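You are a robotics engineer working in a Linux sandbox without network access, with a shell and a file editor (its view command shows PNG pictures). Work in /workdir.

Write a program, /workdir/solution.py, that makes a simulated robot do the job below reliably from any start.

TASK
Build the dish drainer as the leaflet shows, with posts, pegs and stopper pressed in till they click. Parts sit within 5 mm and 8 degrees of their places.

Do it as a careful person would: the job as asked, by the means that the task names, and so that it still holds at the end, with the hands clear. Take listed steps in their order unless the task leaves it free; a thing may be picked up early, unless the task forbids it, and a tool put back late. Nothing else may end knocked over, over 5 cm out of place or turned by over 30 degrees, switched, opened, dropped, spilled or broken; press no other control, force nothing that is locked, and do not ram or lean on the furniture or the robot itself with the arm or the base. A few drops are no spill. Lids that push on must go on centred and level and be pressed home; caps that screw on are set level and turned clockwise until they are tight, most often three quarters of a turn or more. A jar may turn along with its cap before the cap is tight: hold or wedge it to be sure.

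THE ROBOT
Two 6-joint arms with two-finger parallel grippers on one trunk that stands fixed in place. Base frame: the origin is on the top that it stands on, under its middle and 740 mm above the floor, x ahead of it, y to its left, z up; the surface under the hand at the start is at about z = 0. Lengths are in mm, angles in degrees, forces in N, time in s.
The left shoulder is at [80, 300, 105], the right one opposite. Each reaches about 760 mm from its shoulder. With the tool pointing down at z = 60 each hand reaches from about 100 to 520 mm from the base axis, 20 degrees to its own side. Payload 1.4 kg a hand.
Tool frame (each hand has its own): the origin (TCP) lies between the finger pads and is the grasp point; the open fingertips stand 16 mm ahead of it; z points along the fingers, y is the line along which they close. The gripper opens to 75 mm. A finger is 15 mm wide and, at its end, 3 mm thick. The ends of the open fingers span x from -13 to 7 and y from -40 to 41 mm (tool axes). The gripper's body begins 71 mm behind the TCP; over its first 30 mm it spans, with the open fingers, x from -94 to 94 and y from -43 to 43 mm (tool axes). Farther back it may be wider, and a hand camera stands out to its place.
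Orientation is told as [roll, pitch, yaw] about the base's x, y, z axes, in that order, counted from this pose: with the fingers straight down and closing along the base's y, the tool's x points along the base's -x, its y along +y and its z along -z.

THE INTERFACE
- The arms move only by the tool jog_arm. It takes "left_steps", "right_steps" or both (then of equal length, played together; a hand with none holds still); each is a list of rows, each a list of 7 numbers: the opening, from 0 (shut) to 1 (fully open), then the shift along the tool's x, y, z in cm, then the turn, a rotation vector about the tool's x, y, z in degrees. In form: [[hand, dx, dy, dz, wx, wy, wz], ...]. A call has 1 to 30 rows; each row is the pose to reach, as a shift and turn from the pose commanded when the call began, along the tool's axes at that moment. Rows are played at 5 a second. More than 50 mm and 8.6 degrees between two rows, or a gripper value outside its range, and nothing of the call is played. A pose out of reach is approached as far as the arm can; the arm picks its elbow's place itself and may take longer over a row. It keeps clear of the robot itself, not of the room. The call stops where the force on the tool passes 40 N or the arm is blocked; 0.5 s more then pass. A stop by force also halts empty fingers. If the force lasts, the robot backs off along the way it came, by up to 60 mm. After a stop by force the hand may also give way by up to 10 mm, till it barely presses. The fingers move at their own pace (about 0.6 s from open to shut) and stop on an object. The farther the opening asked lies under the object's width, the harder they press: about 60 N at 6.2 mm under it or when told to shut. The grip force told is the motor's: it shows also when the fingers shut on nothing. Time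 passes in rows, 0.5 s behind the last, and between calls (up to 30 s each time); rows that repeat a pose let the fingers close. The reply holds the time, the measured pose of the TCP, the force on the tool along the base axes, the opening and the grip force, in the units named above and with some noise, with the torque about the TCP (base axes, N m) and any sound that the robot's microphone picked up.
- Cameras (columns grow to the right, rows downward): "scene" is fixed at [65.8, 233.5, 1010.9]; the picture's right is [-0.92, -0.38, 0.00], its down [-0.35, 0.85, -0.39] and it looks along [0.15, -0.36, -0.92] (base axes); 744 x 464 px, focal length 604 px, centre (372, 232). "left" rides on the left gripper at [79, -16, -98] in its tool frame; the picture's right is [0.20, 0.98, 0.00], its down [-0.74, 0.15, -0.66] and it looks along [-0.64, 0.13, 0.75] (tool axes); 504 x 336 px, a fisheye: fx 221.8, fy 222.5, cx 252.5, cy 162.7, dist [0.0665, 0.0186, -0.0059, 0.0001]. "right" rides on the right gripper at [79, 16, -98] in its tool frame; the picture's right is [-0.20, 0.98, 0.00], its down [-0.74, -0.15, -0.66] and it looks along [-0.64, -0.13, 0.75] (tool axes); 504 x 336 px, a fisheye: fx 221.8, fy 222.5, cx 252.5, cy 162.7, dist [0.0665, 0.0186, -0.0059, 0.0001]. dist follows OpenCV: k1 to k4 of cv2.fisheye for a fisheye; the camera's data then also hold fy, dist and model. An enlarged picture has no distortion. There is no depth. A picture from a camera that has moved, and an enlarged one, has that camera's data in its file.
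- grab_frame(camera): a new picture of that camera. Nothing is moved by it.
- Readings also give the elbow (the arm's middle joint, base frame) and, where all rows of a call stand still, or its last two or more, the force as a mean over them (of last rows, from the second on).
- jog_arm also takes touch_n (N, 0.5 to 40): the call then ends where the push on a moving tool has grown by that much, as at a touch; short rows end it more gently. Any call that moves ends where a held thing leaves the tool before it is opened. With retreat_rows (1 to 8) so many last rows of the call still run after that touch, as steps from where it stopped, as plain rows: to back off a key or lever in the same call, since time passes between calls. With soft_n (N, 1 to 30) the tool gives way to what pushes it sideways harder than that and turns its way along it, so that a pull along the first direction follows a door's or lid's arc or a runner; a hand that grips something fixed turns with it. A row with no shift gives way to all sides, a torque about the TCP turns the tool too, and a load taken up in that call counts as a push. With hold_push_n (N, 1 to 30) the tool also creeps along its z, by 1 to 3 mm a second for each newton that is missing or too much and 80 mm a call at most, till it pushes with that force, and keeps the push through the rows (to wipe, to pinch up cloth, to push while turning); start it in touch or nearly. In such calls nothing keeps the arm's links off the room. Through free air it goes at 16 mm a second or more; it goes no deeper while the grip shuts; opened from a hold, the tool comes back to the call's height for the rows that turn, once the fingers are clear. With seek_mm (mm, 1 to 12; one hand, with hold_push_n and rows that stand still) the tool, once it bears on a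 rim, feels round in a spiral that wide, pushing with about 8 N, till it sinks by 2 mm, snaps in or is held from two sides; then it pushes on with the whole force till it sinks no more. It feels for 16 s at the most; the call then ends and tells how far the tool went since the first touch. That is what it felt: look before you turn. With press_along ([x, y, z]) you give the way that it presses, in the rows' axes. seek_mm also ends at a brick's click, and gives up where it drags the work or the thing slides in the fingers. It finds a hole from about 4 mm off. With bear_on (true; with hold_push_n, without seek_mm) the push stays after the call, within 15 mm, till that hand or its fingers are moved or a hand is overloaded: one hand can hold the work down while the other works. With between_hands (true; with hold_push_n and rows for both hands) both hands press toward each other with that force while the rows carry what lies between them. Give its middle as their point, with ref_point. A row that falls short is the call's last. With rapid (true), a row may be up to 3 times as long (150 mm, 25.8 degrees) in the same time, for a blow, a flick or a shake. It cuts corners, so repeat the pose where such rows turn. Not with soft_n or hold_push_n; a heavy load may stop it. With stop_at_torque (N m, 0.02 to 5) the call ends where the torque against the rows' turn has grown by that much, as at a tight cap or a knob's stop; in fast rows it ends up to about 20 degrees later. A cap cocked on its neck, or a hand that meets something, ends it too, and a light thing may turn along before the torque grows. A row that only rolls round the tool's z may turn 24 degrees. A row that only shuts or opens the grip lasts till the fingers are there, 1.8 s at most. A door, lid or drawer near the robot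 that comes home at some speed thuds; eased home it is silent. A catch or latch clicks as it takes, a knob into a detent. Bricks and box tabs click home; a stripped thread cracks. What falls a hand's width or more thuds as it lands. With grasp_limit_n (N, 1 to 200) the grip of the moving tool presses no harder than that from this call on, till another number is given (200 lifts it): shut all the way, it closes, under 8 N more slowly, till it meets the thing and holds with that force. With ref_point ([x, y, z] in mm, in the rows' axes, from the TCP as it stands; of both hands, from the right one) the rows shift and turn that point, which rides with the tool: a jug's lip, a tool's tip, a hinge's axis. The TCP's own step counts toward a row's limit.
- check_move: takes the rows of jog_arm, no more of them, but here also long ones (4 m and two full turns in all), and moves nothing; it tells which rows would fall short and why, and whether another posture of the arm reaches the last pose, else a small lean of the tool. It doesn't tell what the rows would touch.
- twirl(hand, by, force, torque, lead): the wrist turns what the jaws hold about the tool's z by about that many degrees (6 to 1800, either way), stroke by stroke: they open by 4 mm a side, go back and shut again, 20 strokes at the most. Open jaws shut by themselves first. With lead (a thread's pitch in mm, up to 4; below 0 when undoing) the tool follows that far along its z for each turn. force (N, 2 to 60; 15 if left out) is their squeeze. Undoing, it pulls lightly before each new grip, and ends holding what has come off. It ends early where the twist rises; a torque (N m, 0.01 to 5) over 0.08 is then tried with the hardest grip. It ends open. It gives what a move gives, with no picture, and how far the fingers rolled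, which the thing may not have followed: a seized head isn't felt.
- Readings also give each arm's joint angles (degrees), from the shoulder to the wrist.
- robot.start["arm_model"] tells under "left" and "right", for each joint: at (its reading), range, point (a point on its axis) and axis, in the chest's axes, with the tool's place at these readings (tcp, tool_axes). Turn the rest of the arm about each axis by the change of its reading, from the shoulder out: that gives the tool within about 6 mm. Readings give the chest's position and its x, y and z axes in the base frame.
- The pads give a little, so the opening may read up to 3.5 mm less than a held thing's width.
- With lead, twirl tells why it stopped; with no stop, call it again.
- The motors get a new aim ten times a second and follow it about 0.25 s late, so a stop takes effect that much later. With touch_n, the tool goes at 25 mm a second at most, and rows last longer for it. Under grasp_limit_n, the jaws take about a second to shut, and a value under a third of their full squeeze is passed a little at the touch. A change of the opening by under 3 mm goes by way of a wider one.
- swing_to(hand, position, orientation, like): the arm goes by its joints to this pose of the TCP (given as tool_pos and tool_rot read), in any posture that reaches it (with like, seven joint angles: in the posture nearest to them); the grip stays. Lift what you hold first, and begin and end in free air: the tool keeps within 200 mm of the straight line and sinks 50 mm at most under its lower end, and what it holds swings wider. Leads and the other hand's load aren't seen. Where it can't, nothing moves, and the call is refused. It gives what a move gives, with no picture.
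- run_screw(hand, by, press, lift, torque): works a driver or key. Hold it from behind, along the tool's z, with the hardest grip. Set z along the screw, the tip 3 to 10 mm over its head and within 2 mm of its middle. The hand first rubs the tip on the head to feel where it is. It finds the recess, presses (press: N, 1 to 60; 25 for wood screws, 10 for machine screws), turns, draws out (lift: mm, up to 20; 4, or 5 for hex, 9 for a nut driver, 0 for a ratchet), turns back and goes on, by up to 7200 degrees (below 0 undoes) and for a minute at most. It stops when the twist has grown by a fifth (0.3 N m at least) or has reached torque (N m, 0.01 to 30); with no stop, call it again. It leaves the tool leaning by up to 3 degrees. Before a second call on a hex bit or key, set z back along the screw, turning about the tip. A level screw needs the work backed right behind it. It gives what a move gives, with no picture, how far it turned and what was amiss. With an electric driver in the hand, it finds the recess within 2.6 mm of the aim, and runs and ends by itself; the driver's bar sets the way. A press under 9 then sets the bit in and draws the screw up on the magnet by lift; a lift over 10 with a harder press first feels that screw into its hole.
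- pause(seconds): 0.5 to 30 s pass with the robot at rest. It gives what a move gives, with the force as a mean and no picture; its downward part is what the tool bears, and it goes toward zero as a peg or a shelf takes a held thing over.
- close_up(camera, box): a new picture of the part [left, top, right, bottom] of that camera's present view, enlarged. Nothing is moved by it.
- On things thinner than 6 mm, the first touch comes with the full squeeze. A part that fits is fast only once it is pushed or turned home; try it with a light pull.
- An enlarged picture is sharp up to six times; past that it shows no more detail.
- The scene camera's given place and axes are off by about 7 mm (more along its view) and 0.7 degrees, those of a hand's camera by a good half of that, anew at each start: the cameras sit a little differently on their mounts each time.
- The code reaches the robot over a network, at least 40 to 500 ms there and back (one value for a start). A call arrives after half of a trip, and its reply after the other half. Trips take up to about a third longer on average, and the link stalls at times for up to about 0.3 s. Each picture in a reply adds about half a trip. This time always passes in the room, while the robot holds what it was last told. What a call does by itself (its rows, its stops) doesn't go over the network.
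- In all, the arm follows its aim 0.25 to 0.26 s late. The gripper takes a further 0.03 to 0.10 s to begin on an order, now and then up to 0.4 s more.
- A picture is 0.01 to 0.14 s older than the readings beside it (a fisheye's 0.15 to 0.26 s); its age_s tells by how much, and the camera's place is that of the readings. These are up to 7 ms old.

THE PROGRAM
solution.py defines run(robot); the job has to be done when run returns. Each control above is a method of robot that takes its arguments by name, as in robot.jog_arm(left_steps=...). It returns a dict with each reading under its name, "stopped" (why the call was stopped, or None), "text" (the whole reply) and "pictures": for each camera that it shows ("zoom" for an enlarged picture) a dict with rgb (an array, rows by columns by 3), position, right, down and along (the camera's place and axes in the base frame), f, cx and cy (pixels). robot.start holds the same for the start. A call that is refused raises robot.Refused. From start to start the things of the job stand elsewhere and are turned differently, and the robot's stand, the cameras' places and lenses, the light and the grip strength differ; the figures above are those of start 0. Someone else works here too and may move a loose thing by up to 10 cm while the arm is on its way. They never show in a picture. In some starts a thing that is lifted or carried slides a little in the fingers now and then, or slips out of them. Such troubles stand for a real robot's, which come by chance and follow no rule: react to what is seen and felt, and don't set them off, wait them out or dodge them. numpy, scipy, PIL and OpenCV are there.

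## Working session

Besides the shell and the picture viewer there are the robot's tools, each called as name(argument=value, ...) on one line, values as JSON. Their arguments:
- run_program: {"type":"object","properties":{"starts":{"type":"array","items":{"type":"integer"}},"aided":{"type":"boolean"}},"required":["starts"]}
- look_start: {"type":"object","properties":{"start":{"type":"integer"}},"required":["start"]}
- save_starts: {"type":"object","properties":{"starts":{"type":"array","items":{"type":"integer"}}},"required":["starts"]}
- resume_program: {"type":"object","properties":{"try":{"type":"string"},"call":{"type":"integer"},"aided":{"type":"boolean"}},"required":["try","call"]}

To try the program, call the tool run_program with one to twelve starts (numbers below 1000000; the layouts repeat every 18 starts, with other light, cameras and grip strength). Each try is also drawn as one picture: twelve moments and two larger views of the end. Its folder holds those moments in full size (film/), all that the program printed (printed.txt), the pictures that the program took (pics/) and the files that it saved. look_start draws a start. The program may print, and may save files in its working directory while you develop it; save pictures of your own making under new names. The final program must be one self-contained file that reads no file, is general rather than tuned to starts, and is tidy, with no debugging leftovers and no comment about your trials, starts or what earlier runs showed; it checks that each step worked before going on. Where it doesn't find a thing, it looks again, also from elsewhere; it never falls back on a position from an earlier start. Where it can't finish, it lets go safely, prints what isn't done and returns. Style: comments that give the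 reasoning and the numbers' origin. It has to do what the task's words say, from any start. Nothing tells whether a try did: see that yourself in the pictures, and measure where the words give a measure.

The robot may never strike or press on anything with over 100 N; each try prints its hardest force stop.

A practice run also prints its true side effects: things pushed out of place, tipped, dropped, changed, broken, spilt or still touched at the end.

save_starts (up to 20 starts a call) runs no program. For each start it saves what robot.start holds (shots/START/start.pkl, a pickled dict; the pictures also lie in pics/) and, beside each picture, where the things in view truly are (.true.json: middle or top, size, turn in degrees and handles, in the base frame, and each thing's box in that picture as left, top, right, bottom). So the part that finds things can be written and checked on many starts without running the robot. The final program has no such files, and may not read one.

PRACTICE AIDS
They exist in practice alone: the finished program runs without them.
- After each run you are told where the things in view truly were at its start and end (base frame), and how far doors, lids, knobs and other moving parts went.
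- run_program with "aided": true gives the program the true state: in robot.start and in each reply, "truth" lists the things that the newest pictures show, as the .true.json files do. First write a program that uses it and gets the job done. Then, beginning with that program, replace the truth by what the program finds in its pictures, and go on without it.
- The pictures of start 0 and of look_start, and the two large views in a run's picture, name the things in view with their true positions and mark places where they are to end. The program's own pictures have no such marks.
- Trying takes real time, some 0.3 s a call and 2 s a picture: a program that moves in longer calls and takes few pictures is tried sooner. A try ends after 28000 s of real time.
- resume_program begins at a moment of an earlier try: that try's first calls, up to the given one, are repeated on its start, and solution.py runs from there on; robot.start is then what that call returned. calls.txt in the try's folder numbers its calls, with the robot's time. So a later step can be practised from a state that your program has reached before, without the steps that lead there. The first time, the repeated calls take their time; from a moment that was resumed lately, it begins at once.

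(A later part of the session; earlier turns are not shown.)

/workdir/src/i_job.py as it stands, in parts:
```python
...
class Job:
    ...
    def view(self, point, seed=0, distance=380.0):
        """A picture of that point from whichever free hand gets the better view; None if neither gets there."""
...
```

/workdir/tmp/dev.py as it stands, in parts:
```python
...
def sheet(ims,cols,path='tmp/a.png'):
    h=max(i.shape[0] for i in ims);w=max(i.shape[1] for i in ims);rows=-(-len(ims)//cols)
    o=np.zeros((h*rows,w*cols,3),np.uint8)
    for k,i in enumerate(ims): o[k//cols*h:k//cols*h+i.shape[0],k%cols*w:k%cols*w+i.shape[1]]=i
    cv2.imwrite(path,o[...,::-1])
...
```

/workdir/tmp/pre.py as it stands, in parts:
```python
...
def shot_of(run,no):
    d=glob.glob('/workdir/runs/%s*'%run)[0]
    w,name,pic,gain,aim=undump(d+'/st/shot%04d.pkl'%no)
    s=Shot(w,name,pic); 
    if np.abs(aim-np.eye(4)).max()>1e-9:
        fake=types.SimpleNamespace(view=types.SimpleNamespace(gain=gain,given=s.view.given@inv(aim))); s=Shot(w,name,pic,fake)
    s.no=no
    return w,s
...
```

View /workdir/tmp/a.png

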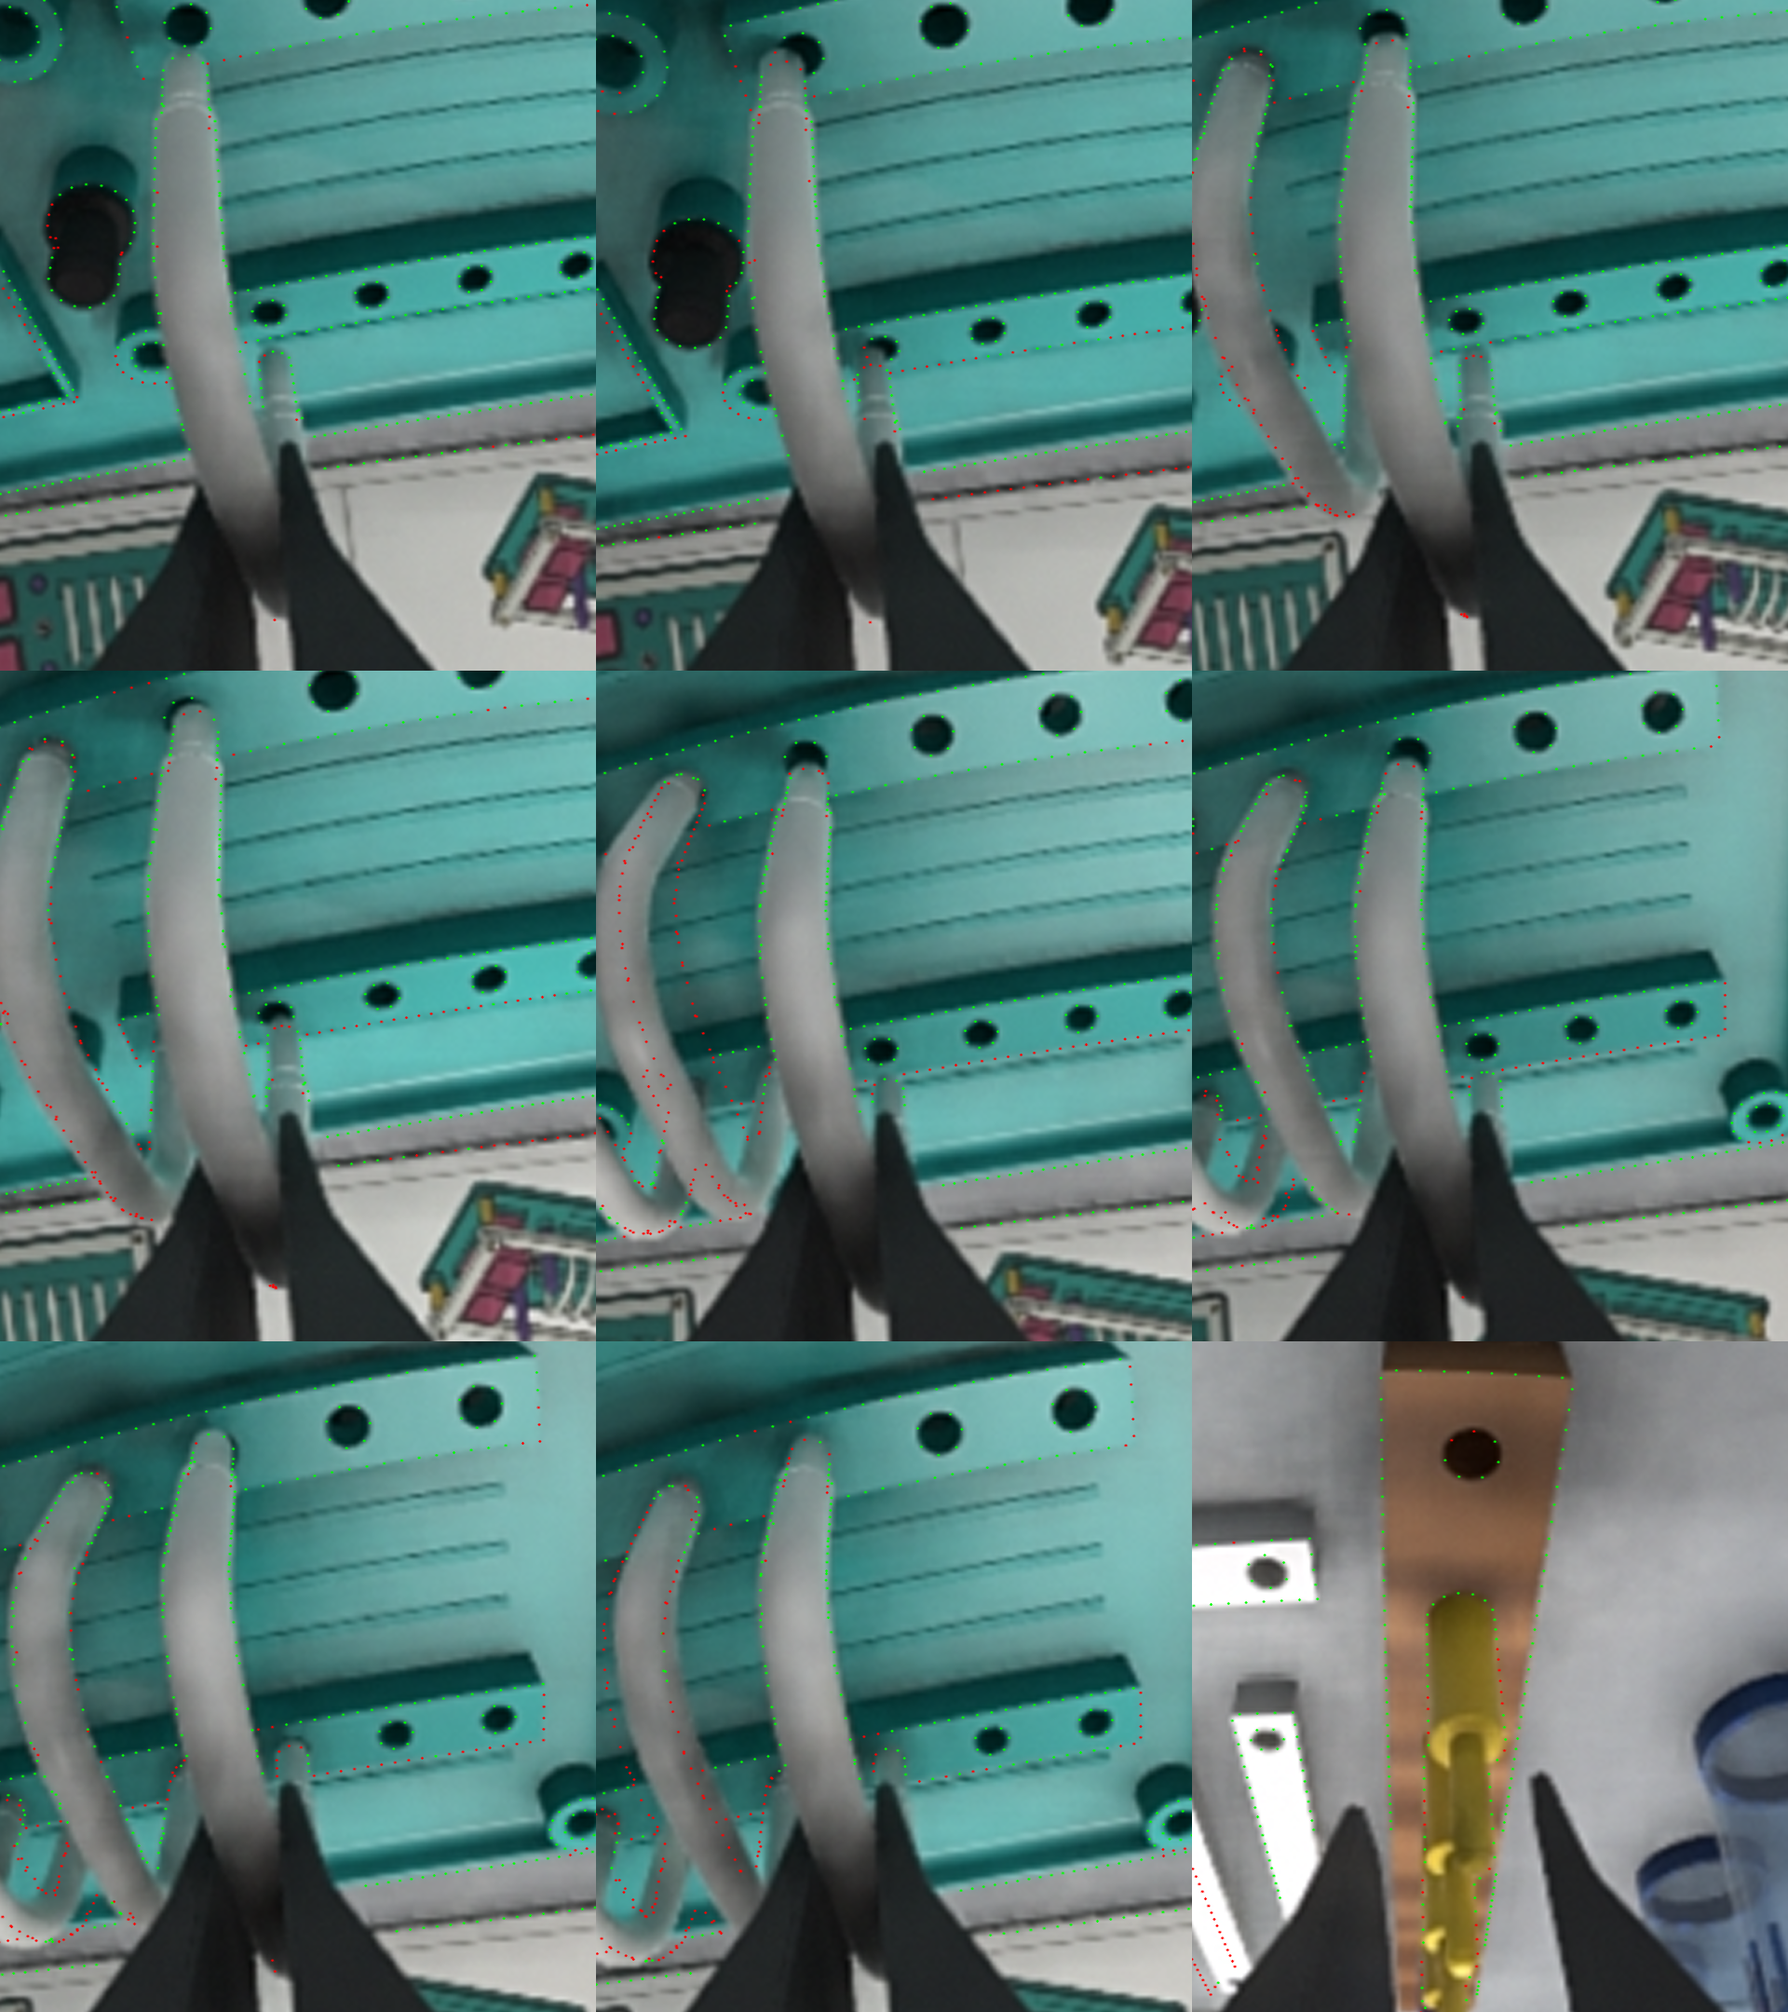

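```bash
cd /workdir; cat > tmp/v.py <<'E'
exec(open('/workdir/tmp/pre.py').read())
ims=[]
for run,no in (('011',110),('011',112),('011',135),('011',158),('010',41)):
    w,s=shot_of(run,no)
    ims.append(cv2.resize(s.view.rgb,None,fx=2,fy=2,interpolation=cv2.INTER_CUBIC))
sheet(ims,2)
E
python3 tmp/v.py; ls runs; ls runs/00[3-7]*/pics | grep zoom | grep png | head -40
```

```text
002_start0
003_start8
004_start0
005_start8
006_start5
007_start5
008_start0
008_start5
009_start5
010_start3
010_start5
010_start9
011_start9
012_start3
013_start9
014_start9
001_zoom.png
002_zoom.png
003_zoom.png
004_zoom.png
005_zoom.png
006_zoom.png
007_zoom.png
008_zoom.png
004_zoom.png
006_zoom.png
011_zoom.png
012_zoom.png
013_zoom.png
001_zoom.png
002_zoom.png
003_zoom.png
004_zoom.png
005_zoom.png
006_zoom.png
007_zoom.png
008_zoom.png
009_zoom.png
011_zoom.png
012_zoom.png
013_zoom.png
014_zoom.png
022_zoom.png
025_zoom.png
029_zoom.png
032_zoom.png
022_zoom.png
025_zoom.png
029_zoom.png
032_zoom.png
158_zoom.png
177_zoom.png
183_zoom.png
186_zoom.png
187_zoom.png
188_zoom.png
```

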